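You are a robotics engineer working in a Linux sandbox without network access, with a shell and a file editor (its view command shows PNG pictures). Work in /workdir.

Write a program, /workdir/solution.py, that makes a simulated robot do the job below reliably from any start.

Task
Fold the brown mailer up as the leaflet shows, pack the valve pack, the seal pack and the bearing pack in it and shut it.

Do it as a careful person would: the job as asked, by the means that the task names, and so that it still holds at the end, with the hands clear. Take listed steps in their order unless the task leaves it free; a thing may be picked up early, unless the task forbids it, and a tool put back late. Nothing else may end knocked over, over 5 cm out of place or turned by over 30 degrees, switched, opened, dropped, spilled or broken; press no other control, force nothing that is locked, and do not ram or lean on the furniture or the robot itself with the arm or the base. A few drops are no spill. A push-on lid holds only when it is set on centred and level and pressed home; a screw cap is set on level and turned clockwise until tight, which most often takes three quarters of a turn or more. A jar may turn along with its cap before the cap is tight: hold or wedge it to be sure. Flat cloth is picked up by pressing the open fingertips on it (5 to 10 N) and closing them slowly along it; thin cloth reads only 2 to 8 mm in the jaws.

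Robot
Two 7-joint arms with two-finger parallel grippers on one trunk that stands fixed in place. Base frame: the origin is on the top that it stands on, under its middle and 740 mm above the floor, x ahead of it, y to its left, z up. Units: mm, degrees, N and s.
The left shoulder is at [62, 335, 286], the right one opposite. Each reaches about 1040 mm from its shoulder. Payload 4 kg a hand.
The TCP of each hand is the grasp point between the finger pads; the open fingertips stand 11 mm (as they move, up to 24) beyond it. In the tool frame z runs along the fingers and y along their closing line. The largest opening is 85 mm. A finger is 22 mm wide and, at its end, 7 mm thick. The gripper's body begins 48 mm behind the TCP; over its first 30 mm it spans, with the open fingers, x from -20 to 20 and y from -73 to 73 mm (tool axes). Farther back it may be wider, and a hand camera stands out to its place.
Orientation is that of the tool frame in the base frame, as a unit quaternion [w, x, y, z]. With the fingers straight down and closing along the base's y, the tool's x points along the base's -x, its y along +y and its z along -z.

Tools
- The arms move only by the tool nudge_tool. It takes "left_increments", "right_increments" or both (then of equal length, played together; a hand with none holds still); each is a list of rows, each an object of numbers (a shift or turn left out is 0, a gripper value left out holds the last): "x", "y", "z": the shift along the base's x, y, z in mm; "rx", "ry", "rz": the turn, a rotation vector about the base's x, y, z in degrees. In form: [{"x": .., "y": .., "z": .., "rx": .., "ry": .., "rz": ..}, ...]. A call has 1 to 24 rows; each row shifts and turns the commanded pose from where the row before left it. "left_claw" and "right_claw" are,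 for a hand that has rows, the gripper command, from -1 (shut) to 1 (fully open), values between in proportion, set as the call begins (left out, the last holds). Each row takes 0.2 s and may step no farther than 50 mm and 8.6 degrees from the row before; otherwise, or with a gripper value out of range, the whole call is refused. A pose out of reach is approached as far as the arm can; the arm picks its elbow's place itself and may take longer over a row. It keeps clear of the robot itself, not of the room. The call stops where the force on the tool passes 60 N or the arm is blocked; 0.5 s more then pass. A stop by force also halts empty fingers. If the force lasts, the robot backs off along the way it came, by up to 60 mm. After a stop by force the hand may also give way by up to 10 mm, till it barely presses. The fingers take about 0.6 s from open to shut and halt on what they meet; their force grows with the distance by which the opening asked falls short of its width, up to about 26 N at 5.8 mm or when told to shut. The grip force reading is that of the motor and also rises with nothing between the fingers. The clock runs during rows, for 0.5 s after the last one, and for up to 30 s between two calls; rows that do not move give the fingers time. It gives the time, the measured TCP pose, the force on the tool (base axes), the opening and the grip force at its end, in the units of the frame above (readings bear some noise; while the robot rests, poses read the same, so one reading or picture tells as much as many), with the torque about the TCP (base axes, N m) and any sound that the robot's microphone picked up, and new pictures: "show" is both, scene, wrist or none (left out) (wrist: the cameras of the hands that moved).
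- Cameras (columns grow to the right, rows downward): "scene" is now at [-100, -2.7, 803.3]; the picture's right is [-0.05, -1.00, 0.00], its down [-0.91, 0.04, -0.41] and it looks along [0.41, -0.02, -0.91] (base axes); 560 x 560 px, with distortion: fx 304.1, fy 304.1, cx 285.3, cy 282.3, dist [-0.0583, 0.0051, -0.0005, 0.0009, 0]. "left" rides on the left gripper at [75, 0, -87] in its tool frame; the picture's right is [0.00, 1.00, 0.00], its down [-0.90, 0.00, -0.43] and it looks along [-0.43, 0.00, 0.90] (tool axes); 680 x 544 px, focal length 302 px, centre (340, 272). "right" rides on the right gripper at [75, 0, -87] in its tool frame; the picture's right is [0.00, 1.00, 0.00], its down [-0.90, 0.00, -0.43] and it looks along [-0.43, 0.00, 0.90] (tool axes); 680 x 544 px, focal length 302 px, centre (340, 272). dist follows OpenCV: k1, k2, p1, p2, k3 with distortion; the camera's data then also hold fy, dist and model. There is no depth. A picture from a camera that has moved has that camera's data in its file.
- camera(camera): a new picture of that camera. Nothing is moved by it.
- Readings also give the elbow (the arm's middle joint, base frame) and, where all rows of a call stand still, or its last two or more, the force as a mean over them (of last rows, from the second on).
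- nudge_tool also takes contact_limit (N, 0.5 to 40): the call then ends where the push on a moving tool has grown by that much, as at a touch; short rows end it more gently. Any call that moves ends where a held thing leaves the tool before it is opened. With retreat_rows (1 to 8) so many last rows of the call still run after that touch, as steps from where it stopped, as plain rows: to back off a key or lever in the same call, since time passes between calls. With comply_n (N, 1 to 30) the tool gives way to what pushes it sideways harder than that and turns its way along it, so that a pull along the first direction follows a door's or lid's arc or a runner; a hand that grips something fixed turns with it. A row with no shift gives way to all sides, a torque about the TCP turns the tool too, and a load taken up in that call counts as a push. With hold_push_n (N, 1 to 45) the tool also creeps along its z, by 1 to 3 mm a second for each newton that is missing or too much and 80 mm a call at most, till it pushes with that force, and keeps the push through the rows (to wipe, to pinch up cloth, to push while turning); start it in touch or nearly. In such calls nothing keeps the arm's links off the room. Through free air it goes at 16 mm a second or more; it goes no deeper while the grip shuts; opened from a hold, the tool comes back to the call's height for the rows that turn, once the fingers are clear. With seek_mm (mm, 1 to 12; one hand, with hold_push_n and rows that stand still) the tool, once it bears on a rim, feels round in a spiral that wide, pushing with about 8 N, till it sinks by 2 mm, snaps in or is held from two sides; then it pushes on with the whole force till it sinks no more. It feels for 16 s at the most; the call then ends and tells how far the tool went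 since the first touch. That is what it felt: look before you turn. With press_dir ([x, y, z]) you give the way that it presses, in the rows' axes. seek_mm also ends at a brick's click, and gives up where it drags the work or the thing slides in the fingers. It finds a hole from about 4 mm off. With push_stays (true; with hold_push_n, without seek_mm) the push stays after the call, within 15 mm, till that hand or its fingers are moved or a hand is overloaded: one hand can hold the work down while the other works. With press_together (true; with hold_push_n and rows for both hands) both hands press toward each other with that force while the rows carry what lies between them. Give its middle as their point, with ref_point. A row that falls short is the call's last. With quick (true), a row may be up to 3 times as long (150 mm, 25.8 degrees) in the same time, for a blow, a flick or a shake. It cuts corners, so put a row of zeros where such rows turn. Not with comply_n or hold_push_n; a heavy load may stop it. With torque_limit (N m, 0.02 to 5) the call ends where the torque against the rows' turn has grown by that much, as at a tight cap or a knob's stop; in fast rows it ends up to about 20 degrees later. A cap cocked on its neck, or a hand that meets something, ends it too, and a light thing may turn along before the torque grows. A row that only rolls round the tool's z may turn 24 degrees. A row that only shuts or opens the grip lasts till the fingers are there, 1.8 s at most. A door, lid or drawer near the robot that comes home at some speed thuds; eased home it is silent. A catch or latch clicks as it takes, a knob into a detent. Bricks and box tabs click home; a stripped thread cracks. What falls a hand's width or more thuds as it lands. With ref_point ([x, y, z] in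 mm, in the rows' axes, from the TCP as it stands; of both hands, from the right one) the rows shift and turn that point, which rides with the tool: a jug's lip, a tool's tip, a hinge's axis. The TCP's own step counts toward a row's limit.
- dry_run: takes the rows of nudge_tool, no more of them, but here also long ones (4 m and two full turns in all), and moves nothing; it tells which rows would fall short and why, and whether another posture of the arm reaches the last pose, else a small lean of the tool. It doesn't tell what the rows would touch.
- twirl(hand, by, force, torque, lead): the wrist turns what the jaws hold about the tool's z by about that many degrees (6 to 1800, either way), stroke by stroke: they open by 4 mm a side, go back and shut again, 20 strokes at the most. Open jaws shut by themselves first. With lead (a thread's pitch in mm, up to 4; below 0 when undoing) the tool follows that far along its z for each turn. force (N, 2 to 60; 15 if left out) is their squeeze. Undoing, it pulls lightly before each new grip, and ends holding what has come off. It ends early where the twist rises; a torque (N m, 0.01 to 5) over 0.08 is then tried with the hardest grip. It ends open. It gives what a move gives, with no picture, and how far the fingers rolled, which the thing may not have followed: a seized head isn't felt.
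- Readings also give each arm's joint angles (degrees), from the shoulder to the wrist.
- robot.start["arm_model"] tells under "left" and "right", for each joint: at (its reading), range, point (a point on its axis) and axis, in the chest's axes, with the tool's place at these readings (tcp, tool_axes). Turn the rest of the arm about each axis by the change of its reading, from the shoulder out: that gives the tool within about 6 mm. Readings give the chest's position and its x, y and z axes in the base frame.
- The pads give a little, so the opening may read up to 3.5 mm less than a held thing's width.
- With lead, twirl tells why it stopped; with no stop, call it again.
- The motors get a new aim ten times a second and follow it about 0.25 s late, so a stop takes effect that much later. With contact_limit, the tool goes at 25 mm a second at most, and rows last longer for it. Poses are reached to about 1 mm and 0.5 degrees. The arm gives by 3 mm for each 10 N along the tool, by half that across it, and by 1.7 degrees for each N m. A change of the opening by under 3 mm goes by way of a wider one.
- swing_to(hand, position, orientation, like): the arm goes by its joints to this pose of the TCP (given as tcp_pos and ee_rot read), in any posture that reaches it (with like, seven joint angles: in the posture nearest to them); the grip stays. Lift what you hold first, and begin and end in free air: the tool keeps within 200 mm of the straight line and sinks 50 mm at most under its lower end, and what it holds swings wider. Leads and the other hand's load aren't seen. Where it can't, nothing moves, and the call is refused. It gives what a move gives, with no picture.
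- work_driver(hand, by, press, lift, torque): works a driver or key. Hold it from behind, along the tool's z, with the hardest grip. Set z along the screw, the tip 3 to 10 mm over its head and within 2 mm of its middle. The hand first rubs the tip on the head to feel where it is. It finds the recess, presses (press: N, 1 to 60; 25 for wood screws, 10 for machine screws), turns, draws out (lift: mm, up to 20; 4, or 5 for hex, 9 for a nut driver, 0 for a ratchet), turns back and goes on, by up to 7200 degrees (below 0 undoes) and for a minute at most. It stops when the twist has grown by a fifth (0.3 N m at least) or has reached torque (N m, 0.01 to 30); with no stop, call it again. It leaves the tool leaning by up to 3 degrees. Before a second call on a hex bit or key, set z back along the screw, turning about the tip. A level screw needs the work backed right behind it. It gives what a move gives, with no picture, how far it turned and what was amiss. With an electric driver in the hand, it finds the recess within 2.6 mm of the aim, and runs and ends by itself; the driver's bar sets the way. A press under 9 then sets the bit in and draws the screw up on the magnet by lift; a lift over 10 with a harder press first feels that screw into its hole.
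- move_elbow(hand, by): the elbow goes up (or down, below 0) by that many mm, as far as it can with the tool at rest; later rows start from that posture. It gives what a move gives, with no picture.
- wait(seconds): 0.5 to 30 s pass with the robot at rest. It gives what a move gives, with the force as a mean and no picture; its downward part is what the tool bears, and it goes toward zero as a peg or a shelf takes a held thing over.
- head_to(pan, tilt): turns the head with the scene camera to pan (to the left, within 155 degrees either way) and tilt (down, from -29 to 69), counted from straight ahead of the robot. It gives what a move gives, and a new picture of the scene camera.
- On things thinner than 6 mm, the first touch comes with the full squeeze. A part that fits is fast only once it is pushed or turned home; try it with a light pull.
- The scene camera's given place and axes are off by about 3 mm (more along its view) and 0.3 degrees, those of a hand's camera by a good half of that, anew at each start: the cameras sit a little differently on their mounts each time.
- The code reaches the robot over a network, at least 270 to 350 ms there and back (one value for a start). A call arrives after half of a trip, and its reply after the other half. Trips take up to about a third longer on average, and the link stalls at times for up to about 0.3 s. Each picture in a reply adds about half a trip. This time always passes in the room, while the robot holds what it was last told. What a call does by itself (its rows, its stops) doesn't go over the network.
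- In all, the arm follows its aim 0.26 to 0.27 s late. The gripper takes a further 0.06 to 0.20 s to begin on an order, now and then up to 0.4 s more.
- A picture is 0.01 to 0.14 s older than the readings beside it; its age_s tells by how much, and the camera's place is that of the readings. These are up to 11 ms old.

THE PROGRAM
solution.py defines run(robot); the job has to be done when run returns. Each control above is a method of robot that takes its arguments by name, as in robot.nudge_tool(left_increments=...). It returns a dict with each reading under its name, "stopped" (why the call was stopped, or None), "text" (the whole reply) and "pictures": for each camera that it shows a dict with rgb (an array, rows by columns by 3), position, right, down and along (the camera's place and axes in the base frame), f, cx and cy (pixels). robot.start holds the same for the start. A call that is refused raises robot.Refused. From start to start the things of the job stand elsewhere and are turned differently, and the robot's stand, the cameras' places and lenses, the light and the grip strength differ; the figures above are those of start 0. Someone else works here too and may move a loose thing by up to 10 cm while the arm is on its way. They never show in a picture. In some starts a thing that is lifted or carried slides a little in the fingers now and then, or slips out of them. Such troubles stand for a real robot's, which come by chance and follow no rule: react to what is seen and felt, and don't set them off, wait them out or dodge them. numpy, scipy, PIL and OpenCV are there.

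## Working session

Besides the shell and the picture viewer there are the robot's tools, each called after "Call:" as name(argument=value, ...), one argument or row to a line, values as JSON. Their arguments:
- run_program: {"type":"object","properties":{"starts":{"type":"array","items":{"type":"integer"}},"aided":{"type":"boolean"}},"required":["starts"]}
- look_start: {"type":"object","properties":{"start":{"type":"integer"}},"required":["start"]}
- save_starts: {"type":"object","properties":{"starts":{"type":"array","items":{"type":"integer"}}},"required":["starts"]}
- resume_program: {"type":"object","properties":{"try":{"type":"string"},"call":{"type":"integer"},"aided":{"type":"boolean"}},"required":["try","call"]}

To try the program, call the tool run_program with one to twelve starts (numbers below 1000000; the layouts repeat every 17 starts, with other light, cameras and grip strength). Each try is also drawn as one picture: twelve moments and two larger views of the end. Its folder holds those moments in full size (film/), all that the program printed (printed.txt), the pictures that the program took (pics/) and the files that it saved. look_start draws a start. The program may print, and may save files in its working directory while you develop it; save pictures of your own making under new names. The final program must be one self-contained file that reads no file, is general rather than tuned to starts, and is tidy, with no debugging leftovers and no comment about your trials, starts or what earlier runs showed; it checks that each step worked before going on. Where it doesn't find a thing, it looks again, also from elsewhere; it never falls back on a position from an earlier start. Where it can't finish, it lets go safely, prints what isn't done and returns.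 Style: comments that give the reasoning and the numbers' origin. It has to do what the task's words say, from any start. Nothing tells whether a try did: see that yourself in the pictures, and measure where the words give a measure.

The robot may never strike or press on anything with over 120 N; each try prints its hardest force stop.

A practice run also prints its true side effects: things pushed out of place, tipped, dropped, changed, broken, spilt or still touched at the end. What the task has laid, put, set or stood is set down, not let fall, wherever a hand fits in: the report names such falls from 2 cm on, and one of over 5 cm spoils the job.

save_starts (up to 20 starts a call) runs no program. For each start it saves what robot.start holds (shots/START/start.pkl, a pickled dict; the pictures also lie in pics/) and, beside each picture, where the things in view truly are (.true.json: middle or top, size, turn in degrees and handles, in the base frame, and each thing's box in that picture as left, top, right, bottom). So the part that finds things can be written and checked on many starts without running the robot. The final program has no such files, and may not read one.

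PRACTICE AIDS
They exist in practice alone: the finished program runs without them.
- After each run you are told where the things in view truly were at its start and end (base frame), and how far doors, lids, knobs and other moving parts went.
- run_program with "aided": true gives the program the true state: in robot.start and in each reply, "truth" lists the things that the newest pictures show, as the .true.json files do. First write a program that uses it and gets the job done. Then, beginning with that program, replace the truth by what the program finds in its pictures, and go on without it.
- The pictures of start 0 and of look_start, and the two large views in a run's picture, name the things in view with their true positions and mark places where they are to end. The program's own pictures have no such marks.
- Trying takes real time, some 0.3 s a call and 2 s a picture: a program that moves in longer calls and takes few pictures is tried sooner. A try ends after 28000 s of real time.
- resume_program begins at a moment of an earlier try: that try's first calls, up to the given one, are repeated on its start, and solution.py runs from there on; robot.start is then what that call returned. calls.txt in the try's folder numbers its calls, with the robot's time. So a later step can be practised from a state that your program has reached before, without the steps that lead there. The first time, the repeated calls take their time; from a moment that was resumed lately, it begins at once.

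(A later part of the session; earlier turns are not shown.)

Call:
run_program(
  starts=[34,36,38,39,41,42,44,45,46,47,48,49],
  aided=true,
)

```text
start 34: the program ran to its end; ended at 947 s after 449 calls; force stops 0; side effects: none; picture: runs/053_start34/film.png
truly, at the start (base frame, mm): brown mailer middle [254.0, -21.0, 2.0], turned 81.0 degrees; valve pack middle [294.0, -363.0, 10.0], turned 155.0 degrees; brown mailer inside top [250.0, -20.0, 3.0], turned 81.0 degrees; seal pack middle [110.0, -218.0, 9.0], turned 10.0 degrees; bearing pack middle [166.0, 316.0, 9.0], turned 117.0 degrees; brown mailer right front ear middle [370.0, 98.0, 2.0], turned to -0.0 degrees (shut 90.0, open 0.0); brown mailer left front ear middle [330.0, -168.0, 2.0], turned to -0.0 degrees (shut 90.0, open 0.0); brown mailer front wall middle [351.0, -35.0, 2.0], turned to 0.0 degrees (shut 90.0, open 0.0); brown mailer left inner wall middle [223.0, -228.0, 2.0], turned to 0.0 degrees (shut 90.0, open 0.0); brown mailer left wall top middle [228.0, -194.0, 2.0], turned to 0.0 degrees (shut 90.0, open 0.0); brown mailer right outer wall middle [275.0, 118.0, 2.0], turned to 0.0 degrees (shut 90.0, open 0.0); brown mailer right wall top middle [280.0, 152.0, 2.0], turned to 0.0 degrees (shut 90.0, open 0.0); brown mailer left outer wall middle [233.0, -159.0, 2.0], turned to 0.0 degrees (shut 90.0, open 0.0); brown mailer right inner wall middle [285.0, 186.0, 2.0], turned to 0.0 degrees (shut 90.0, open 0.0)
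truly, at the end (base frame, mm): brown mailer right wall top middle [366.0, 110.0, 65.0], turned to 90.6 degrees (shut 90.0, open 0.0); brown mailer left wall top middle [356.0, -100.0, 65.0], turned to 85.8 degrees (shut 90.0, open 0.0); brown mailer right outer wall middle [366.0, 114.0, 33.0], turned to 89.6 degrees (shut 90.0, open 0.0); brown mailer right lid wing middle [362.0, 100.0, 39.0], turned to 95.2 degrees (shut 90.0, open 0.0); brown mailer right inner wall middle [366.0, 107.0, 33.0], turned to 88.8 degrees (shut 90.0, open 0.0); brown mailer left outer wall middle [356.0, -103.0, 33.0], turned to 89.6 degrees (shut 90.0, open 0.0); brown mailer left inner wall middle [356.0, -96.0, 34.0], turned to 93.6 degrees (shut 90.0, open 0.0); brown mailer left lid wing middle [353.0, -88.0, 39.0], turned to 97.4 degrees (shut 90.0, open 0.0); brown mailer right back ear middle [328.0, 112.0, 33.0], turned to 89.6 degrees (shut 90.0, open 0.0); brown mailer lid middle [357.0, 5.0, 62.0], turned to 94.6 degrees (shut 90.0, open 0.0); brown mailer front wall middle [427.0, 2.0, 33.0], turned to 91.0 degrees (shut 90.0, open 0.0); brown mailer tuck flap middle [423.0, 2.0, 32.0], turned to 84.7 degrees (shut 90.0, open 0.0); brown mailer back wall middle [293.0, 9.0, 33.0], turned to 87.4 degrees (shut 90.0, open 0.0)
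truly, parts that move: brown mailer right front ear turns from 90 (shut) to 0 (open) degrees: -0 at the start, -5.5 to 144.1 on the way, 89.6 at the end; brown mailer left front ear turns from 90 (shut) to 0 (open) degrees: -0 at the start, -5.5 to 145.3 on the way, 90 at the end; brown mailer front wall turns from 90 (shut) to 0 (open) degrees: 0 at the start, -40 to 137.5 on the way, 91 at the end; brown mailer left inner wall turns from 90 (shut) to 0 (open) degrees: 0 at the start, 0 to 139.6 on the way, 93.6 at the end; brown mailer left wall top turns from 90 (shut) to 0 (open) degrees: 0 at the start, -1.4 to 88.2 on the way, 85.8 at the end; brown mailer right outer wall turns from 90 (shut) to 0 (open) degrees: 0 at the start, -1.8 to 95.3 on the way, 89.6 at the end; brown mailer right wall top turns from 90 (shut) to 0 (open) degrees: 0 at the start, -1.4 to 91.6 on the way, 90.6 at the end; brown mailer left outer wall turns from 90 (shut) to 0 (open) degrees: 0 at the start, -1.8 to 93.2 on the way, 89.6 at the end
carry_bearing_berths fold_wing_1 drag fold_wing_-1 bend_tuck_folding push_lid shut stand_back [449 947s] cpu 242

start 36: the program ran to its end; ended at 934 s after 442 calls; force stops 0; side effects: none; picture: runs/053_start36/film.png
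truly, at the start (base frame, mm): brown mailer middle [258.0, -68.0, 2.0], turned 55.0 degrees; valve pack middle [274.0, -342.0, 10.0], turned -24.0 degrees; brown mailer inside top [255.0, -65.0, 3.0], turned 55.0 degrees; seal pack middle [16.0, -231.0, 9.0], turned -80.0 degrees; bearing pack middle [165.0, 264.0, 9.0], turned 178.0 degrees; brown mailer right front ear middle [415.0, -12.0, 2.0], turned to -0.0 degrees (shut 90.0, open 0.0); brown mailer right outer wall middle [338.0, 47.0, 2.0], turned to 0.0 degrees (shut 90.0, open 0.0); brown mailer right wall top middle [358.0, 76.0, 2.0], turned to 0.0 degrees (shut 90.0, open 0.0); brown mailer right inner wall middle [378.0, 104.0, 2.0], turned to 0.0 degrees (shut 90.0, open 0.0); brown mailer front wall middle [339.0, -123.0, 2.0], turned to 0.0 degrees (shut 90.0, open 0.0); brown mailer right back ear middle [256.0, 98.0, 2.0], turned to 0.0 degrees (shut 90.0, open 0.0); brown mailer back wall middle [178.0, -12.0, 2.0], turned to -0.0 degrees (shut 90.0, open 0.0); brown mailer right lid wing middle [166.0, 143.0, 2.0], turned to 0.0 degrees (shut 90.0, open 0.0); brown mailer left front ear middle [261.0, -233.0, 2.0], turned to -0.0 degrees (shut 90.0, open 0.0); brown mailer left outer wall middle [179.0, -183.0, 2.0], turned to 0.0 degrees (shut 90.0, open 0.0); brown mailer lid middle [99.0, 43.0, 2.0], turned to -0.0 degrees (shut 90.0, open 0.0)
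truly, at the end (base frame, mm): brown mailer middle [337.0, 8.0, 2.0], turned 91.0 degrees; brown mailer right wall top middle [335.0, 113.0, 65.0], turned to 90.0 degrees (shut 90.0, open 0.0); brown mailer left wall top middle [338.0, -98.0, 65.0], turned to 85.9 degrees (shut 90.0, open 0.0); brown mailer right front ear middle [375.0, 113.0, 34.0], turned to 89.5 degrees (shut 90.0, open 0.0); brown mailer left front ear middle [378.0, -97.0, 34.0], turned to 89.5 degrees (shut 90.0, open 0.0); brown mailer right outer wall middle [335.0, 116.0, 33.0], turned to 89.5 degrees (shut 90.0, open 0.0); brown mailer right inner wall middle [335.0, 109.0, 34.0], turned to 89.3 degrees (shut 90.0, open 0.0); brown mailer right lid wing middle [330.0, 102.0, 39.0], turned to 96.9 degrees (shut 90.0, open 0.0); brown mailer left outer wall middle [338.0, -101.0, 33.0], turned to 89.5 degrees (shut 90.0, open 0.0); brown mailer left inner wall middle [338.0, -94.0, 34.0], turned to 93.4 degrees (shut 90.0, open 0.0); brown mailer left lid wing middle [333.0, -87.0, 39.0], turned to 97.1 degrees (shut 90.0, open 0.0); brown mailer right back ear middle [296.0, 112.0, 34.0], turned to 89.5 degrees (shut 90.0, open 0.0); brown mailer lid middle [330.0, 8.0, 62.0], turned to 96.4 degrees (shut 90.0, open 0.0); brown mailer front wall middle [406.0, 9.0, 33.0], turned to 84.7 degrees (shut 90.0, open 0.0); brown mailer tuck flap middle [398.0, 8.0, 32.0], turned to 82.4 degrees (shut 90.0, open 0.0); brown mailer back wall middle [268.0, 7.0, 33.0], turned to 85.6 degrees (shut 90.0, open 0.0)
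truly, parts that move: brown mailer right front ear turns from 90 (shut) to 0 (open) degrees: -0 at the start, -3.7 to 144 on the way, 89.5 at the end; brown mailer right outer wall turns from 90 (shut) to 0 (open) degrees: 0 at the start, -1.5 to 92.7 on the way, 89.5 at the end; brown mailer right wall top turns from 90 (shut) to 0 (open) degrees: 0 at the start, -1.4 to 94.2 on the way, 90 at the end; brown mailer right inner wall turns from 90 (shut) to 0 (open) degrees: 0 at the start, 0 to 138.7 on the way, 89.3 at the end; brown mailer front wall turns from 90 (shut) to 0 (open) degrees: 0 at the start, -39.5 to 136.4 on the way, 84.7 at the end; brown mailer right back ear turns from 90 (shut) to 0 (open) degrees: 0 at the start, -0.8 to 148.2 on the way, 89.5 at the end; brown mailer back wall turns from 90 (shut) to 0 (open) degrees: -0 at the start, -0 to 137.4 on the way, 85.6 at the end; brown mailer right lid wing turns from 90 (shut) to 0 (open) degrees: 0 at the start, -1.4 to 163 on the way, 96.9 at the end
carry_bearing_berths fold_wing_1 fold_wing_-1 bend_tuck_folding push_lid shut shut stand_back [442 933s] cpu 230

start 38: the program ran to its end; ended at 1038 s after 477 calls; force stops 0; side effects: none; picture: runs/053_start38/film.png
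truly, at the start (base frame, mm): brown mailer middle [187.0, 92.0, 2.0], turned 100.0 degrees; valve pack middle [141.0, -209.0, 10.0], turned -161.0 degrees; brown mailer inside top [183.0, 92.0, 3.0], turned 100.0 degrees; seal pack middle [201.0, -358.0, 9.0], turned -116.0 degrees; bearing pack middle [213.0, 423.0, 9.0], turned -112.0 degrees; brown mailer right front ear middle [260.0, 241.0, 2.0], turned to -0.0 degrees (shut 90.0, open 0.0); brown mailer front wall middle [283.0, 109.0, 2.0], turned to 0.0 degrees (shut 90.0, open 0.0); brown mailer left front ear middle [305.0, -24.0, 2.0], turned to -0.0 degrees (shut 90.0, open 0.0); brown mailer right outer wall middle [163.0, 230.0, 2.0], turned to 0.0 degrees (shut 90.0, open 0.0); brown mailer left inner wall middle [222.0, -114.0, 2.0], turned to 0.0 degrees (shut 90.0, open 0.0); brown mailer right wall top middle [158.0, 265.0, 2.0], turned to 0.0 degrees (shut 90.0, open 0.0); brown mailer right inner wall middle [152.0, 298.0, 2.0], turned to 0.0 degrees (shut 90.0, open 0.0); brown mailer left wall top middle [216.0, -80.0, 2.0], turned to 0.0 degrees (shut 90.0, open 0.0); brown mailer left outer wall middle [211.0, -46.0, 2.0], turned to 0.0 degrees (shut 90.0, open 0.0); brown mailer right back ear middle [69.0, 209.0, 2.0], turned to 0.0 degrees (shut 90.0, open 0.0)
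truly, at the end (base frame, mm): brown mailer right wall top middle [324.0, 113.0, 65.0], turned to 83.8 degrees (shut 90.0, open 0.0); brown mailer left wall top middle [321.0, -98.0, 65.0], turned to 86.8 degrees (shut 90.0, open 0.0); brown mailer right front ear middle [363.0, 112.0, 34.0], turned to 89.5 degrees (shut 90.0, open 0.0); brown mailer left front ear middle [360.0, -98.0, 34.0], turned to 89.5 degrees (shut 90.0, open 0.0); brown mailer right outer wall middle [324.0, 116.0, 33.0], turned to 89.6 degrees (shut 90.0, open 0.0); brown mailer right inner wall middle [324.0, 109.0, 34.0], turned to 95.5 degrees (shut 90.0, open 0.0); brown mailer right lid wing middle [318.0, 102.0, 39.0], turned to 95.6 degrees (shut 90.0, open 0.0); brown mailer left outer wall middle [321.0, -101.0, 33.0], turned to 89.5 degrees (shut 90.0, open 0.0); brown mailer left inner wall middle [321.0, -94.0, 34.0], turned to 92.6 degrees (shut 90.0, open 0.0); brown mailer left lid wing middle [316.0, -88.0, 39.0], turned to 94.4 degrees (shut 90.0, open 0.0); brown mailer right back ear middle [285.0, 113.0, 34.0], turned to 89.5 degrees (shut 90.0, open 0.0); brown mailer lid middle [316.0, 8.0, 62.0], turned to 96.1 degrees (shut 90.0, open 0.0); brown mailer front wall middle [391.0, 7.0, 33.0], turned to 85.4 degrees (shut 90.0, open 0.0); brown mailer tuck flap middle [383.0, 7.0, 32.0], turned to 82.8 degrees (shut 90.0, open 0.0); brown mailer back wall middle [254.0, 8.0, 33.0], turned to 85.9 degrees (shut 90.0, open 0.0)
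truly, parts that move: brown mailer right front ear turns from 90 (shut) to 0 (open) degrees: -0 at the start, -3.2 to 139.3 on the way, 89.5 at the end; brown mailer front wall turns from 90 (shut) to 0 (open) degrees: 0 at the start, -37.8 to 136.1 on the way, 85.4 at the end; brown mailer left front ear turns from 90 (shut) to 0 (open) degrees: -0 at the start, -3.2 to 144.9 on the way, 89.5 at the end; brown mailer right outer wall turns from 90 (shut) to 0 (open) degrees: 0 at the start, -1.6 to 95.8 on the way, 89.6 at the end; brown mailer left inner wall turns from 90 (shut) to 0 (open) degrees: 0 at the start, 0 to 138.4 on the way, 92.6 at the end; brown mailer right wall top turns from 90 (shut) to 0 (open) degrees: 0 at the start, -1.6 to 87.2 on the way, 83.8 at the end; brown mailer right inner wall turns from 90 (shut) to 0 (open) degrees: 0 at the start, 0 to 140.1 on the way, 95.5 at the end; brown mailer left wall top turns from 90 (shut) to 0 (open) degrees: 0 at the start, -1.3 to 89.3 on the way, 86.8 at the end
fold_wing_1 fold_wing_-1 bend_tuck_folding push_lid shut shut push_lid_94_91 stand_back [477 1037s] cpu 241

start 39: the program ran to its end; ended at 928 s after 460 calls; force stops 3, the hardest at 77 N; side effects: spares mailer left side is still touched; spares mailer left roll is still touched; spares mailer left inner is still touched; picture: runs/053_start39/film.png
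truly, at the start (base frame, mm): brown mailer middle [253.0, 398.0, 2.0], turned -160.0 degrees; valve pack middle [508.0, 626.0, 10.0], turned -87.0 degrees; brown mailer inside top [254.0, 394.0, 3.0], turned -160.0 degrees; seal pack middle [574.0, 382.0, 9.0], turned -91.0 degrees; bearing pack middle [90.0, 158.0, 9.0], turned 1.0 degrees; leaflet middle [526.0, 15.0, 133.0], turned -129.0 degrees; brown mailer left front ear middle [347.0, 535.0, 2.0], turned to -0.0 degrees (shut 90.0, open 0.0); brown mailer left inner wall middle [450.0, 469.0, 2.0], turned to 0.0 degrees (shut 90.0, open 0.0); brown mailer tuck flap middle [351.0, 128.0, 2.0], turned to -0.0 degrees (shut 90.0, open 0.0); brown mailer left wall top middle [417.0, 457.0, 2.0], turned to 0.0 degrees (shut 90.0, open 0.0); brown mailer left outer wall middle [385.0, 445.0, 2.0], turned to 0.0 degrees (shut 90.0, open 0.0); brown mailer front wall middle [220.0, 490.0, 2.0], turned to 0.0 degrees (shut 90.0, open 0.0); brown mailer lid middle [319.0, 215.0, 2.0], turned to -0.0 degrees (shut 90.0, open 0.0); brown mailer right lid wing middle [206.0, 173.0, 2.0], turned to 0.0 degrees (shut 90.0, open 0.0); brown mailer left lid wing middle [433.0, 254.0, 2.0], turned to 0.0 degrees (shut 90.0, open 0.0); brown mailer left back ear middle [413.0, 353.0, 2.0], turned to 0.0 degrees (shut 90.0, open 0.0)
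truly, at the end (base frame, mm): brown mailer middle [445.0, -16.0, 178.0], turned 57.0 degrees; valve pack middle [508.0, 626.0, 10.0], turned -87.0 degrees; brown mailer inside top [441.0, -15.0, 177.0], turned 57.0 degrees; seal pack middle [636.0, 396.0, 9.0], turned -173.0 degrees; bearing pack middle [157.0, -85.0, 9.0], turned 103.0 degrees; brown mailer left inner wall middle [360.0, -72.0, 294.0], turned to 103.9 degrees (shut 90.0, open 0.0); brown mailer left wall top middle [359.0, -102.0, 296.0], turned to 7.4 degrees (shut 90.0, open 0.0); brown mailer left outer wall middle [379.0, -96.0, 268.0], turned to 30.7 degrees (shut 90.0, open 0.0); brown mailer left front ear middle [415.0, -66.0, 280.0], turned to 86.3 degrees (shut 90.0, open 0.0); brown mailer left back ear middle [357.0, -67.0, 237.0], turned to 86.1 degrees (shut 90.0, open 0.0); brown mailer left lid wing middle [287.0, -3.0, 281.0], turned to -0.1 degrees (shut 90.0, open 0.0); brown mailer front wall middle [485.0, 8.0, 235.0], turned to 90.7 degrees (shut 90.0, open 0.0); brown mailer back wall middle [379.0, 6.0, 156.0], turned to 90.5 degrees (shut 90.0, open 0.0); brown mailer lid middle [340.0, 77.0, 208.0], turned to -0.2 degrees (shut 90.0, open 0.0); brown mailer tuck flap middle [302.0, 146.0, 258.0], turned to -0.0 degrees (shut 90.0, open 0.0); brown mailer right lid wing middle [391.0, 160.0, 136.0], turned to -1.3 degrees (shut 90.0, open 0.0)
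truly, parts that move: brown mailer left front ear turns from 90 (shut) to 0 (open) degrees: -0 at the start, -3.6 to 144.4 on the way, 86.3 at the end; brown mailer left inner wall turns from 90 (shut) to 0 (open) degrees: 0 at the start, 0 to 132.9 on the way, 103.9 at the end; brown mailer tuck flap turns from 90 (shut) to 0 (open) degrees: -0 at the start, -0 to -0 on the way, -0 at the end; brown mailer left wall top turns from 90 (shut) to 0 (open) degrees: 0 at the start, 0 to 30.1 on the way, 7.4 at the end; brown mailer left outer wall turns from 90 (shut) to 0 (open) degrees: 0 at the start, -2.4 to 93.3 on the way, 30.7 at the end; brown mailer front wall turns from 90 (shut) to 0 (open) degrees: 0 at the start, -36.8 to 136.4 on the way, 90.7 at the end; brown mailer lid turns from 90 (shut) to 0 (open) degrees: -0 at the start, -1.1 to 3.8 on the way, -0.2 at the end; brown mailer right lid wing turns from 90 (shut) to 0 (open) degrees: 0 at the start, -2.9 to 0.5 on the way, -1.3 at the end
Stopped: an inner wall does not stay in its slots. Not done: roll the inner walls into their slots; pack the three packs; fold the lid's wings and tuck flap; shut the lid.
roll_1 roll_-1 !!(stopped in row 2 (left hand): the force on the too)@389 roll_-1 !!(the jaws did not close on the three layers of card)@421 roll_-1 !!(the jaws did not close on the three layers of card)@455 stand_back [460 927s] cpu 290

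start 41: the program ran to its end; ended at 638 s after 289 calls; force stops 0; side effects: none; picture: runs/053_start41/film.png
truly, at the start (base frame, mm): brown mailer middle [198.0, 139.0, 2.0], turned 110.0 degrees; valve pack middle [143.0, -157.0, 10.0], turned 176.0 degrees; brown mailer inside top [194.0, 137.0, 3.0], turned 110.0 degrees; seal pack middle [272.0, -175.0, 9.0], turned 134.0 degrees; bearing pack middle [249.0, 392.0, 9.0], turned -139.0 degrees; brown mailer left front ear middle [335.0, 46.0, 2.0], turned to -0.0 degrees (shut 90.0, open 0.0); brown mailer left inner wall middle [271.0, -57.0, 2.0], turned to 0.0 degrees (shut 90.0, open 0.0); brown mailer left wall top middle [259.0, -25.0, 2.0], turned to 0.0 degrees (shut 90.0, open 0.0); brown mailer left outer wall middle [247.0, 8.0, 2.0], turned to 0.0 degrees (shut 90.0, open 0.0); brown mailer front wall middle [289.0, 173.0, 2.0], turned to 0.0 degrees (shut 90.0, open 0.0); brown mailer left back ear middle [154.0, -21.0, 2.0], turned to 0.0 degrees (shut 90.0, open 0.0); brown mailer back wall middle [106.0, 105.0, 2.0], turned to 0.0 degrees (shut 90.0, open 0.0); brown mailer left lid wing middle [56.0, -43.0, 2.0], turned to 0.0 degrees (shut 90.0, open 0.0); brown mailer right front ear middle [241.0, 299.0, 2.0], turned to -0.0 degrees (shut 90.0, open 0.0); brown mailer right outer wall middle [149.0, 270.0, 2.0], turned to 0.0 degrees (shut 90.0, open 0.0); brown mailer lid middle [15.0, 71.0, 2.0], turned to -0.0 degrees (shut 90.0, open 0.0)
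truly, at the end (base frame, mm): brown mailer middle [342.0, -9.0, 2.0], turned 90.0 degrees; valve pack middle [347.0, 490.0, 10.0], turned 30.0 degrees; brown mailer inside top [338.0, -9.0, 3.0], turned 90.0 degrees; seal pack middle [350.0, -469.0, 9.0], turned 154.0 degrees; bearing pack middle [263.0, 413.0, 9.0], turned -137.0 degrees; brown mailer left inner wall middle [344.0, -160.0, 84.0], turned to 49.0 degrees (shut 90.0, open 0.0); brown mailer right inner wall middle [341.0, 144.0, 83.0], turned to 51.2 degrees (shut 90.0, open 0.0); brown mailer left wall top middle [344.0, -162.0, 51.0], turned to 0.5 degrees (shut 90.0, open 0.0); brown mailer right wall top middle [341.0, 146.0, 50.0], turned to 0.6 degrees (shut 90.0, open 0.0); brown mailer left front ear middle [393.0, -119.0, 40.0], turned to 78.2 degrees (shut 90.0, open 0.0); brown mailer right front ear middle [392.0, 105.0, 40.0], turned to 73.0 degrees (shut 90.0, open 0.0); brown mailer left lid wing middle [231.0, -130.0, 123.0], turned to 0.2 degrees (shut 90.0, open 0.0); brown mailer left outer wall middle [343.0, -138.0, 25.0], turned to 47.4 degrees (shut 90.0, open 0.0); brown mailer right lid wing middle [229.0, 111.0, 123.0], turned to 0.4 degrees (shut 90.0, open 0.0); brown mailer right outer wall middle [342.0, 122.0, 24.0], turned to 46.1 degrees (shut 90.0, open 0.0); brown mailer left back ear middle [293.0, -120.0, 40.0], turned to 78.9 degrees (shut 90.0, open 0.0)
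truly, parts that move: brown mailer left front ear turns from 90 (shut) to 0 (open) degrees: -0 at the start, -3 to 147.8 on the way, 78.2 at the end; brown mailer left inner wall turns from 90 (shut) to 0 (open) degrees: 0 at the start, 0 to 101.6 on the way, 49 at the end; brown mailer left wall top turns from 90 (shut) to 0 (open) degrees: 0 at the start, -1.3 to 10 on the way, 0.5 at the end; brown mailer left outer wall turns from 90 (shut) to 0 (open) degrees: 0 at the start, -1.8 to 96.4 on the way, 47.4 at the end; brown mailer front wall turns from 90 (shut) to 0 (open) degrees: 0 at the start, -38.4 to 136 on the way, 69 at the end; brown mailer left back ear turns from 90 (shut) to 0 (open) degrees: 0 at the start, -0.6 to 149.4 on the way, 78.9 at the end; brown mailer back wall turns from 90 (shut) to 0 (open) degrees: 0 at the start, 0 to 137.4 on the way, 68.9 at the end; brown mailer left lid wing turns from 90 (shut) to 0 (open) degrees: 0 at the start, 0 to 0.3 on the way, 0.2 at the end
Stopped: an inner wall does not stay in its slots. Not done: roll the inner walls into their slots; pack the three packs; fold the lid's wings and tuck flap; shut the lid.
bend_outer_lifting_-1 roll_1 !!(the arms find no way to work together)@278 roll_1 !!(the arms find no way to work together)@281 roll_1 !!(the arms find no way to work together)@284 stand_back [289 637s] cpu 176

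start 42: the program ran to its end; ended at 691 s after 312 calls; force stops 0; side effects: spares mailer right front ear is still touched; spares mailer right side is still touched; spares mailer right roll is still touched; spares mailer right inner is still touched; picture: runs/053_start42/film.png
truly, at the start (base frame, mm): brown mailer middle [278.0, -13.0, 2.0], turned 74.0 degrees; valve pack middle [287.0, -349.0, 10.0], turned -115.0 degrees; brown mailer inside top [274.0, -12.0, 3.0], turned 74.0 degrees; seal pack middle [51.0, -211.0, 9.0], turned 180.0 degrees; bearing pack middle [319.0, 338.0, 9.0], turned -44.0 degrees; brown mailer right front ear middle [407.0, 91.0, 2.0], turned to -0.0 degrees (shut 90.0, open 0.0); brown mailer right inner wall middle [334.0, 189.0, 2.0], turned to 0.0 degrees (shut 90.0, open 0.0); brown mailer right wall top middle [325.0, 155.0, 2.0], turned to 0.0 degrees (shut 90.0, open 0.0); brown mailer right outer wall middle [316.0, 122.0, 2.0], turned to 0.0 degrees (shut 90.0, open 0.0); brown mailer left front ear middle [334.0, -169.0, 2.0], turned to -0.0 degrees (shut 90.0, open 0.0); brown mailer front wall middle [372.0, -39.0, 2.0], turned to 0.0 degrees (shut 90.0, open 0.0); brown mailer right back ear middle [221.0, 143.0, 2.0], turned to 0.0 degrees (shut 90.0, open 0.0); brown mailer left inner wall middle [221.0, -214.0, 2.0], turned to 0.0 degrees (shut 90.0, open 0.0); brown mailer left wall top middle [230.0, -181.0, 2.0], turned to 0.0 degrees (shut 90.0, open 0.0); brown mailer left outer wall middle [240.0, -148.0, 2.0], turned to 0.0 degrees (shut 90.0, open 0.0); brown mailer back wall middle [183.0, 14.0, 2.0], turned to -0.0 degrees (shut 90.0, open 0.0)
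truly, at the end (base frame, mm): brown mailer middle [439.0, 223.0, 141.0], turned 49.0 degrees; valve pack middle [287.0, -349.0, 10.0], turned -115.0 degrees; brown mailer inside top [436.0, 226.0, 141.0], turned 49.0 degrees; seal pack middle [51.0, -211.0, 9.0], turned 180.0 degrees; brown mailer right inner wall middle [445.0, 250.0, 298.0], turned to 126.2 degrees (shut 90.0, open 0.0); brown mailer right outer wall middle [466.0, 257.0, 274.0], turned to 10.8 degrees (shut 90.0, open 0.0); brown mailer right wall top middle [468.0, 264.0, 308.0], turned to -2.7 degrees (shut 90.0, open 0.0); brown mailer right front ear middle [458.0, 200.0, 270.0], turned to 63.4 degrees (shut 90.0, open 0.0); brown mailer right back ear middle [411.0, 278.0, 250.0], turned to 79.9 degrees (shut 90.0, open 0.0); brown mailer right lid wing middle [312.0, 296.0, 280.0], turned to 1.4 degrees (shut 90.0, open 0.0); brown mailer front wall middle [446.0, 147.0, 161.0], turned to 79.4 degrees (shut 90.0, open 0.0); brown mailer back wall middle [378.0, 277.0, 141.0], turned to 73.5 degrees (shut 90.0, open 0.0); brown mailer lid middle [286.0, 265.0, 167.0], turned to -1.3 degrees (shut 90.0, open 0.0); brown mailer left front ear middle [404.0, 141.0, 54.0], turned to 76.6 degrees (shut 90.0, open 0.0); brown mailer left back ear middle [360.0, 220.0, 43.0], turned to 78.3 degrees (shut 90.0, open 0.0); brown mailer tuck flap middle [197.0, 254.0, 191.0], turned to 0.0 degrees (shut 90.0, open 0.0)
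truly, parts that move: brown mailer right front ear turns from 90 (shut) to 0 (open) degrees: -0 at the start, -2.5 to 146.6 on the way, 63.4 at the end; brown mailer right inner wall turns from 90 (shut) to 0 (open) degrees: 0 at the start, 0 to 137.7 on the way, 126.2 at the end; brown mailer right wall top turns from 90 (shut) to 0 (open) degrees: 0 at the start, -3 to 20.1 on the way, -2.7 at the end; brown mailer right outer wall turns from 90 (shut) to 0 (open) degrees: 0 at the start, -1.9 to 94.1 on the way, 10.8 at the end; brown mailer left front ear turns from 90 (shut) to 0 (open) degrees: -0 at the start, -2.5 to 146.2 on the way, 76.6 at the end; brown mailer front wall turns from 90 (shut) to 0 (open) degrees: 0 at the start, -39.3 to 135.7 on the way, 79.4 at the end; brown mailer right back ear turns from 90 (shut) to 0 (open) degrees: 0 at the start, 0 to 151.1 on the way, 79.9 at the end; brown mailer left inner wall turns from 90 (shut) to 0 (open) degrees: 0 at the start, 0 to 104.6 on the way, 49.3 at the end
Stopped: an inner wall does not stay in its slots. Not done: roll the inner walls into their slots; pack the three packs; fold the lid's wings and tuck flap; shut the lid.
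roll_1 !!(the jaws did not close on the three layers of card)@260 roll_1 !!(the long walls were not drawn upright)@279 roll_1 !!(the box has slipped from under the fingers, or the)@304 stand_back stand_back [312 691s] cpu 236

start 44: the program ran to its end; ended at 788 s after 343 calls; force stops 0; side effects: spares mailer right side is still touched; spares mailer right roll is still touched; spares mailer right inner is still touched; picture: runs/053_start44/film.png
truly, at the start (base frame, mm): brown mailer middle [186.0, -153.0, 2.0], turned -85.0 degrees; valve pack middle [43.0, 184.0, 10.0], turned -46.0 degrees; brown mailer inside top [189.0, -153.0, 3.0], turned -85.0 degrees; seal pack middle [245.0, 156.0, 9.0], turned 175.0 degrees; bearing pack middle [254.0, -447.0, 9.0], turned -15.0 degrees; leaflet middle [602.0, -231.0, 133.0], turned -93.0 degrees; brown mailer tuck flap middle [472.0, -128.0, 2.0], turned to -0.0 degrees (shut 90.0, open 0.0); brown mailer lid middle [379.0, -136.0, 2.0], turned to -0.0 degrees (shut 90.0, open 0.0); brown mailer left lid wing middle [370.0, -16.0, 2.0], turned to 0.0 degrees (shut 90.0, open 0.0); brown mailer right lid wing middle [392.0, -256.0, 2.0], turned to 0.0 degrees (shut 90.0, open 0.0); brown mailer back wall middle [283.0, -145.0, 2.0], turned to -0.0 degrees (shut 90.0, open 0.0); brown mailer left back ear middle [270.0, -10.0, 2.0], turned to 0.0 degrees (shut 90.0, open 0.0); brown mailer right back ear middle [294.0, -279.0, 2.0], turned to 0.0 degrees (shut 90.0, open 0.0); brown mailer right inner wall middle [204.0, -362.0, 2.0], turned to 0.0 degrees (shut 90.0, open 0.0); brown mailer right wall top middle [201.0, -328.0, 2.0], turned to 0.0 degrees (shut 90.0, open 0.0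); brown mailer right outer wall middle [198.0, -293.0, 2.0], turned to 0.0 degrees (shut 90.0, open 0.0)
truly, at the end (base frame, mm): brown mailer middle [536.0, 246.0, 156.0], turned 158.0 degrees; valve pack middle [378.0, 363.0, 10.0], turned 6.0 degrees; seal pack middle [508.0, 268.0, 9.0], turned 172.0 degrees; bearing pack middle [254.0, -447.0, 9.0], turned -15.0 degrees; brown mailer right inner wall middle [441.0, 240.0, 301.0], turned to 98.7 degrees (shut 90.0, open 0.0); brown mailer right wall top middle [441.0, 271.0, 300.0], turned to -2.6 degrees (shut 90.0, open 0.0); brown mailer right outer wall middle [460.0, 270.0, 271.0], turned to 11.8 degrees (shut 90.0, open 0.0); brown mailer right front ear middle [510.0, 236.0, 279.0], turned to 76.9 degrees (shut 90.0, open 0.0); brown mailer right back ear middle [433.0, 232.0, 227.0], turned to 80.4 degrees (shut 90.0, open 0.0); brown mailer right lid wing middle [371.0, 149.0, 222.0], turned to -1.3 degrees (shut 90.0, open 0.0); brown mailer front wall middle [595.0, 218.0, 203.0], turned to 76.0 degrees (shut 90.0, open 0.0); brown mailer back wall middle [469.0, 215.0, 121.0], turned to 72.3 degrees (shut 90.0, open 0.0); brown mailer lid middle [436.0, 124.0, 124.0], turned to 1.6 degrees (shut 90.0, open 0.0); leaflet middle [602.0, -231.0, 133.0], turned -93.0 degrees; brown mailer tuck flap middle [406.0, 37.0, 127.0], turned to 0.0 degrees (shut 90.0, open 0.0); brown mailer left front ear middle [631.0, 187.0, 97.0], turned to 75.8 degrees (shut 90.0, open 0.0)
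truly, parts that move: brown mailer tuck flap turns from 90 (shut) to 0 (open) degrees: -0 at the start, -0 to -0 on the way, 0 at the end; brown mailer lid turns from 90 (shut) to 0 (open) degrees: -0 at the start, -0 to 4.1 on the way, 1.6 at the end; brown mailer left lid wing turns from 90 (shut) to 0 (open) degrees: 0 at the start, -0.3 to 0.2 on the way, -0.3 at the end; brown mailer right lid wing turns from 90 (shut) to 0 (open) degrees: 0 at the start, -1.9 to 0.7 on the way, -1.3 at the end; brown mailer back wall turns from 90 (shut) to 0 (open) degrees: -0 at the start, -0 to 137.3 on the way, 72.3 at the end; brown mailer left back ear turns from 90 (shut) to 0 (open) degrees: 0 at the start, 0 to 150.8 on the way, 67.7 at the end; brown mailer right back ear turns from 90 (shut) to 0 (open) degrees: 0 at the start, -0.7 to 150.5 on the way, 80.4 at the end; brown mailer right inner wall turns from 90 (shut) to 0 (open) degrees: 0 at the start, 0 to 115.1 on the way, 98.7 at the end
Stopped: an inner wall does not stay in its slots. Not done: roll the inner walls into their slots; pack the three packs; fold the lid's wings and tuck flap; shut the lid.
bend_outer_lifting_-1 roll_1 !!(the jaws did not close on the three layers of card)@333 roll_1 !!(the arms find no way to work together)@336 roll_1 !!(the arms find no way to work together)@339 stand_back [343 788s] cpu 230

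start 45: the program ran to its end; ended at 987 s after 446 calls; force stops 0; side effects: none; picture: runs/053_start45/film.png
truly, at the start (base frame, mm): brown mailer middle [233.0, -239.0, 2.0], turned 81.0 degrees; valve pack middle [247.0, -588.0, 10.0], turned -51.0 degrees; brown mailer inside top [229.0, -238.0, 3.0], turned 81.0 degrees; seal pack middle [-7.0, -600.0, 9.0], turned 140.0 degrees; bearing pack middle [121.0, 103.0, 9.0], turned 162.0 degrees; brown mailer left front ear middle [307.0, -387.0, 2.0], turned to -0.0 degrees (shut 90.0, open 0.0); brown mailer right front ear middle [349.0, -121.0, 2.0], turned to -0.0 degrees (shut 90.0, open 0.0); brown mailer right inner wall middle [266.0, -32.0, 2.0], turned to 0.0 degrees (shut 90.0, open 0.0); brown mailer right wall top middle [260.0, -66.0, 2.0], turned to 0.0 degrees (shut 90.0, open 0.0); brown mailer left inner wall middle [200.0, -445.0, 2.0], turned to 0.0 degrees (shut 90.0, open 0.0); brown mailer left wall top middle [205.0, -411.0, 2.0], turned to 0.0 degrees (shut 90.0, open 0.0); brown mailer left outer wall middle [211.0, -377.0, 2.0], turned to 0.0 degrees (shut 90.0, open 0.0); brown mailer right outer wall middle [255.0, -101.0, 2.0], turned to 0.0 degrees (shut 90.0, open 0.0); brown mailer front wall middle [329.0, -254.0, 2.0], turned to 0.0 degrees (shut 90.0, open 0.0); brown mailer right back ear middle [158.0, -90.0, 2.0], turned to 0.0 degrees (shut 90.0, open 0.0); brown mailer left back ear middle [116.0, -357.0, 2.0], turned to 0.0 degrees (shut 90.0, open 0.0)
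truly, at the end (base frame, mm): brown mailer middle [340.0, -1.0, 2.0], turned 89.0 degrees; brown mailer left wall top middle [339.0, -107.0, 65.0], turned to 85.3 degrees (shut 90.0, open 0.0); brown mailer right wall top middle [342.0, 104.0, 64.0], turned to 91.1 degrees (shut 90.0, open 0.0); brown mailer left front ear middle [375.0, -107.0, 31.0], turned to 89.6 degrees (shut 90.0, open 0.0); brown mailer left outer wall middle [339.0, -110.0, 33.0], turned to 89.6 degrees (shut 90.0, open 0.0); brown mailer left inner wall middle [339.0, -103.0, 34.0], turned to 94.0 degrees (shut 90.0, open 0.0); brown mailer right outer wall middle [342.0, 107.0, 33.0], turned to 89.6 degrees (shut 90.0, open 0.0); brown mailer left lid wing middle [333.0, -95.0, 39.0], turned to 99.1 degrees (shut 90.0, open 0.0); brown mailer right inner wall middle [342.0, 100.0, 33.0], turned to 88.2 degrees (shut 90.0, open 0.0); brown mailer right lid wing middle [336.0, 94.0, 39.0], turned to 95.0 degrees (shut 90.0, open 0.0); brown mailer right back ear middle [303.0, 104.0, 34.0], turned to 89.5 degrees (shut 90.0, open 0.0); brown mailer lid middle [334.0, -1.0, 62.0], turned to 96.4 degrees (shut 90.0, open 0.0); brown mailer front wall middle [407.0, -2.0, 33.0], turned to 90.6 degrees (shut 90.0, open 0.0); brown mailer tuck flap middle [401.0, -2.0, 32.0], turned to 82.7 degrees (shut 90.0, open 0.0); brown mailer back wall middle [271.0, 0.0, 33.0], turned to 85.6 degrees (shut 90.0, open 0.0)
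truly, parts that move: brown mailer left front ear turns from 90 (shut) to 0 (open) degrees: -0 at the start, -1.2 to 148 on the way, 89.6 at the end; brown mailer right front ear turns from 90 (shut) to 0 (open) degrees: -0 at the start, -1.2 to 143.5 on the way, 89.6 at the end; brown mailer right inner wall turns from 90 (shut) to 0 (open) degrees: 0 at the start, 0 to 139.2 on the way, 88.2 at the end; brown mailer right wall top turns from 90 (shut) to 0 (open) degrees: 0 at the start, -1.3 to 93.3 on the way, 91.1 at the end; brown mailer left inner wall turns from 90 (shut) to 0 (open) degrees: 0 at the start, 0 to 138.4 on the way, 94 at the end; brown mailer left wall top turns from 90 (shut) to 0 (open) degrees: 0 at the start, -1.6 to 86.4 on the way, 85.3 at the end; brown mailer left outer wall turns from 90 (shut) to 0 (open) degrees: 0 at the start, -2 to 97.4 on the way, 89.6 at the end; brown mailer right outer wall turns from 90 (shut) to 0 (open) degrees: 0 at the start, -2 to 96 on the way, 89.6 at the end
carry_seal_berths carry_bearing_berths fold_wing_1 fold_wing_-1 bend_tuck_folding push_lid shut stand_back [446 987s] cpu 213

start 46: the program ran to its end; ended at 656 s after 313 calls; force stops 0; side effects: none; picture: runs/053_start46/film.png
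truly, at the start (base frame, mm): brown mailer middle [265.0, -62.0, 2.0], turned 105.0 degrees; valve pack middle [279.0, -392.0, 10.0], turned 102.0 degrees; brown mailer inside top [262.0, -63.0, 3.0], turned 105.0 degrees; seal pack middle [171.0, -310.0, 9.0], turned 112.0 degrees; bearing pack middle [71.0, 183.0, 9.0], turned 96.0 degrees; brown mailer front wall middle [360.0, -36.0, 2.0], turned to 0.0 degrees (shut 90.0, open 0.0); brown mailer left inner wall middle [320.0, -264.0, 2.0], turned to 0.0 degrees (shut 90.0, open 0.0); brown mailer left front ear middle [394.0, -167.0, 2.0], turned to -0.0 degrees (shut 90.0, open 0.0); brown mailer left wall top middle [311.0, -231.0, 2.0], turned to 0.0 degrees (shut 90.0, open 0.0); brown mailer right front ear middle [324.0, 93.0, 2.0], turned to -0.0 degrees (shut 90.0, open 0.0); brown mailer left outer wall middle [302.0, -197.0, 2.0], turned to 0.0 degrees (shut 90.0, open 0.0); brown mailer left back ear middle [207.0, -217.0, 2.0], turned to 0.0 degrees (shut 90.0, open 0.0); brown mailer right outer wall middle [229.0, 73.0, 2.0], turned to 0.0 degrees (shut 90.0, open 0.0)
truly, at the end (base frame, mm): brown mailer middle [340.0, 15.0, 2.0], turned 87.0 degrees; valve pack middle [279.0, -392.0, 10.0], turned 102.0 degrees; brown mailer inside top [336.0, 15.0, 3.0], turned 87.0 degrees; seal pack middle [171.0, -310.0, 9.0], turned 112.0 degrees; bearing pack middle [71.0, 183.0, 9.0], turned 96.0 degrees; brown mailer right lid wing middle [273.0, 139.0, 131.0], turned to 4.3 degrees (shut 90.0, open 0.0); brown mailer right wall top middle [346.0, 120.0, 64.0], turned to 91.5 degrees (shut 90.0, open 0.0); brown mailer left inner wall middle [330.0, -150.0, 49.0], turned to 92.7 degrees (shut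 90.0, open 0.0); brown mailer left lid wing middle [258.0, -101.0, 131.0], turned to -0.4 degrees (shut 90.0, open 0.0); brown mailer right outer wall middle [346.0, 123.0, 33.0], turned to 89.5 degrees (shut 90.0, open 0.0); brown mailer tuck flap middle [257.0, 20.0, 222.0], turned to 0.0 degrees (shut 90.0, open 0.0); brown mailer left front ear middle [372.0, -98.0, 33.0], turned to 77.4 degrees (shut 90.0, open 0.0); brown mailer right inner wall middle [346.0, 116.0, 33.0], turned to 87.8 degrees (shut 90.0, open 0.0); brown mailer right back ear middle [308.0, 122.0, 33.0], turned to 89.6 degrees (shut 90.0, open 0.0); brown mailer left outer wall middle [332.0, -124.0, 10.0], turned to 15.0 degrees (shut 90.0, open 0.0); brown mailer lid middle [265.0, 19.0, 129.0], turned to -1.7 degrees (shut 90.0, open 0.0)
truly, parts that move: brown mailer front wall turns from 90 (shut) to 0 (open) degrees: 0 at the start, -38.6 to 136.8 on the way, 87.6 at the end; brown mailer left inner wall turns from 90 (shut) to 0 (open) degrees: 0 at the start, 0 to 154.8 on the way, 92.7 at the end; brown mailer left front ear turns from 90 (shut) to 0 (open) degrees: -0 at the start, -4.3 to 147 on the way, 77.4 at the end; brown mailer left wall top turns from 90 (shut) to 0 (open) degrees: 0 at the start, -1.4 to 14.4 on the way, 1.4 at the end; brown mailer right front ear turns from 90 (shut) to 0 (open) degrees: -0 at the start, -4.3 to 141.8 on the way, 89.6 at the end; brown mailer left outer wall turns from 90 (shut) to 0 (open) degrees: 0 at the start, -1.7 to 96.9 on the way, 15 at the end; brown mailer left back ear turns from 90 (shut) to 0 (open) degrees: 0 at the start, -0.6 to 153.2 on the way, 80.9 at the end; brown mailer right outer wall turns from 90 (shut) to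 0 (open) degrees: 0 at the start, -1.6 to 93.1 on the way, 89.5 at the end
Stopped: an inner wall does not stay in its slots. Not done: roll the inner walls into their slots; pack the three packs; fold the lid's wings and tuck flap; shut the lid.
roll_1 roll_-1 !!(the jaws did not close on the three layers of card)@302 roll_-1 !!(the arms find no way to work together)@305 roll_-1 !!(the arms find no way to work together)@308 stand_back [313 656s] cpu 198

start 47: the program ran to its end; ended at 1065 s after 493 calls; force stops 3, the hardest at 65 N; side effects: spares mailer left side is still touched; spares mailer left roll is still touched; spares mailer left inner is still touched; picture: runs/053_start47/film.png
truly, at the start (base frame, mm): brown mailer middle [244.0, 449.0, 2.0], turned -147.0 degrees; valve pack middle [528.0, 603.0, 10.0], turned -179.0 degrees; brown mailer inside top [246.0, 446.0, 3.0], turned -147.0 degrees; seal pack middle [533.0, 455.0, 9.0], turned 157.0 degrees; bearing pack middle [167.0, 127.0, 9.0], turned -71.0 degrees; leaflet middle [591.0, 112.0, 133.0], turned -123.0 degrees; brown mailer left inner wall middle [420.0, 562.0, 2.0], turned to 0.0 degrees (shut 90.0, open 0.0); brown mailer left wall top middle [391.0, 544.0, 2.0], turned to 0.0 degrees (shut 90.0, open 0.0); brown mailer left front ear middle [305.0, 604.0, 2.0], turned to -0.0 degrees (shut 90.0, open 0.0); brown mailer left outer wall middle [361.0, 525.0, 2.0], turned to 0.0 degrees (shut 90.0, open 0.0); brown mailer tuck flap middle [399.0, 208.0, 2.0], turned to -0.0 degrees (shut 90.0, open 0.0); brown mailer left back ear middle [409.0, 441.0, 2.0], turned to 0.0 degrees (shut 90.0, open 0.0); brown mailer right lid wing middle [248.0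, 219.0, 2.0], turned to 0.0 degrees (shut 90.0, open 0.0); brown mailer lid middle [349.0, 286.0, 2.0], turned to -0.0 degrees (shut 90.0, open 0.0); brown mailer front wall middle [191.0, 532.0, 2.0], turned to 0.0 degrees (shut 90.0, open 0.0); brown mailer left lid wing middle [451.0, 350.0, 2.0], turned to 0.0 degrees (shut 90.0, open 0.0)
truly, at the end (base frame, mm): brown mailer middle [435.0, -20.0, 177.0], turned 60.0 degrees; valve pack middle [572.0, 652.0, 10.0], turned -148.0 degrees; brown mailer inside top [431.0, -19.0, 176.0], turned 60.0 degrees; seal pack middle [638.0, 459.0, 9.0], turned -167.0 degrees; bearing pack middle [123.0, -87.0, 9.0], turned -81.0 degrees; brown mailer left inner wall middle [362.0, -72.0, 293.0], turned to 112.2 degrees (shut 90.0, open 0.0); brown mailer left wall top middle [358.0, -101.0, 298.0], turned to 0.4 degrees (shut 90.0, open 0.0); brown mailer left outer wall middle [376.0, -99.0, 268.0], turned to 39.6 degrees (shut 90.0, open 0.0); brown mailer left front ear middle [414.0, -75.0, 278.0], turned to 86.8 degrees (shut 90.0, open 0.0); brown mailer left back ear middle [352.0, -72.0, 240.0], turned to 87.0 degrees (shut 90.0, open 0.0); brown mailer left lid wing middle [288.0, -9.0, 294.0], turned to -0.3 degrees (shut 90.0, open 0.0); brown mailer front wall middle [481.0, -1.0, 230.0], turned to 90.4 degrees (shut 90.0, open 0.0); brown mailer back wall middle [368.0, 5.0, 162.0], turned to 90.6 degrees (shut 90.0, open 0.0); brown mailer lid middle [336.0, 74.0, 221.0], turned to -0.3 degrees (shut 90.0, open 0.0); brown mailer right lid wing middle [383.0, 159.0, 150.0], turned to -1.1 degrees (shut 90.0, open 0.0); brown mailer tuck flap middle [305.0, 140.0, 278.0], turned to 0.0 degrees (shut 90.0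, open 0.0)
truly, parts that move: brown mailer left inner wall turns from 90 (shut) to 0 (open) degrees: 0 at the start, 0 to 125.7 on the way, 112.2 at the end; brown mailer left wall top turns from 90 (shut) to 0 (open) degrees: 0 at the start, -1.2 to 12.8 on the way, 0.4 at the end; brown mailer left front ear turns from 90 (shut) to 0 (open) degrees: -0 at the start, -2.4 to 146.1 on the way, 86.8 at the end; brown mailer left outer wall turns from 90 (shut) to 0 (open) degrees: 0 at the start, 0 to 95.8 on the way, 39.6 at the end; brown mailer tuck flap turns from 90 (shut) to 0 (open) degrees: -0 at the start, -0 to -0 on the way, 0 at the end; brown mailer left back ear turns from 90 (shut) to 0 (open) degrees: 0 at the start, 0 to 148.6 on the way, 87 at the end; brown mailer right lid wing turns from 90 (shut) to 0 (open) degrees: 0 at the start, -3 to 0.1 on the way, -1.1 at the end; brown mailer lid turns from 90 (shut) to 0 (open) degrees: -0 at the start, -1.2 to 3.9 on the way, -0.3 at the end
Stopped: the valve pack could not be brought into the box. Not done: pack the three packs; fold the lid's wings and tuck flap; shut the lid.
carry_valve_spare_places carry_valve_spare_places carry_valve_spare_places carry_valve_spare_places carry_valve_spare_places carry_valve_spare_places carry_valve_spare_places stand_back [493 1065s] cpu 328

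start 48: the program ran to its end; ended at 757 s after 320 calls; force stops 0; side effects: spares mailer right side is still touched; spares mailer right inner is still touched; picture: runs/053_start48/film.png
truly, at the start (base frame, mm): brown mailer middle [245.0, -114.0, 2.0], turned 55.0 degrees; valve pack middle [237.0, -383.0, 10.0], turned 180.0 degrees; brown mailer inside top [241.0, -112.0, 3.0], turned 55.0 degrees; seal pack middle [339.0, -372.0, 9.0], turned -25.0 degrees; bearing pack middle [117.0, 215.0, 9.0], turned 73.0 degrees; brown mailer right front ear middle [402.0, -60.0, 2.0], turned to -0.0 degrees (shut 90.0, open 0.0); brown mailer right outer wall middle [326.0, 0.0, 2.0], turned to 0.0 degrees (shut 90.0, open 0.0); brown mailer right wall top middle [346.0, 28.0, 2.0], turned to 0.0 degrees (shut 90.0, open 0.0); brown mailer right inner wall middle [366.0, 56.0, 2.0], turned to 0.0 degrees (shut 90.0, open 0.0); brown mailer right back ear middle [244.0, 52.0, 2.0], turned to 0.0 degrees (shut 90.0, open 0.0); brown mailer front wall middle [324.0, -171.0, 2.0], turned to 0.0 degrees (shut 90.0, open 0.0); brown mailer back wall middle [165.0, -57.0, 2.0], turned to -0.0 degrees (shut 90.0, open 0.0); brown mailer right lid wing middle [155.0, 98.0, 2.0], turned to 0.0 degrees (shut 90.0, open 0.0); brown mailer left front ear middle [245.0, -280.0, 2.0], turned to -0.0 degrees (shut 90.0, open 0.0); brown mailer lid middle [86.0, -2.0, 2.0], turned to -0.0 degrees (shut 90.0, open 0.0); brown mailer left outer wall middle [164.0, -228.0, 2.0], turned to 0.0 degrees (shut 90.0, open 0.0)
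truly, at the end (base frame, mm): brown mailer middle [575.0, 196.0, 170.0], turned 161.0 degrees; valve pack middle [237.0, -383.0, 10.0], turned 180.0 degrees; seal pack middle [339.0, -372.0, 9.0], turned -25.0 degrees; bearing pack middle [117.0, 215.0, 9.0], turned 73.0 degrees; brown mailer right inner wall middle [442.0, 249.0, 287.0], turned to 76.1 degrees (shut 90.0, open 0.0); brown mailer right wall top middle [471.0, 263.0, 285.0], turned to 13.0 degrees (shut 90.0, open 0.0); brown mailer right outer wall middle [484.0, 242.0, 260.0], turned to -31.6 degrees (shut 90.0, open 0.0); brown mailer right front ear middle [486.0, 168.0, 260.0], turned to 69.8 degrees (shut 90.0, open 0.0); brown mailer right back ear middle [460.0, 224.0, 198.0], turned to 79.4 degrees (shut 90.0, open 0.0); brown mailer right lid wing middle [385.0, 179.0, 143.0], turned to 4.3 degrees (shut 90.0, open 0.0); brown mailer front wall middle [585.0, 127.0, 211.0], turned to 74.0 degrees (shut 90.0, open 0.0); brown mailer back wall middle [532.0, 216.0, 110.0], turned to 84.4 degrees (shut 90.0, open 0.0); brown mailer lid middle [475.0, 151.0, 68.0], turned to 0.3 degrees (shut 90.0, open 0.0); brown mailer left back ear middle [624.0, 168.0, 62.0], turned to 80.9 degrees (shut 90.0, open 0.0); brown mailer left front ear middle [655.0, 110.0, 119.0], turned to 75.3 degrees (shut 90.0, open 0.0); brown mailer tuck flap middle [420.0, 88.0, 28.0], turned to 0.1 degrees (shut 90.0, open 0.0)
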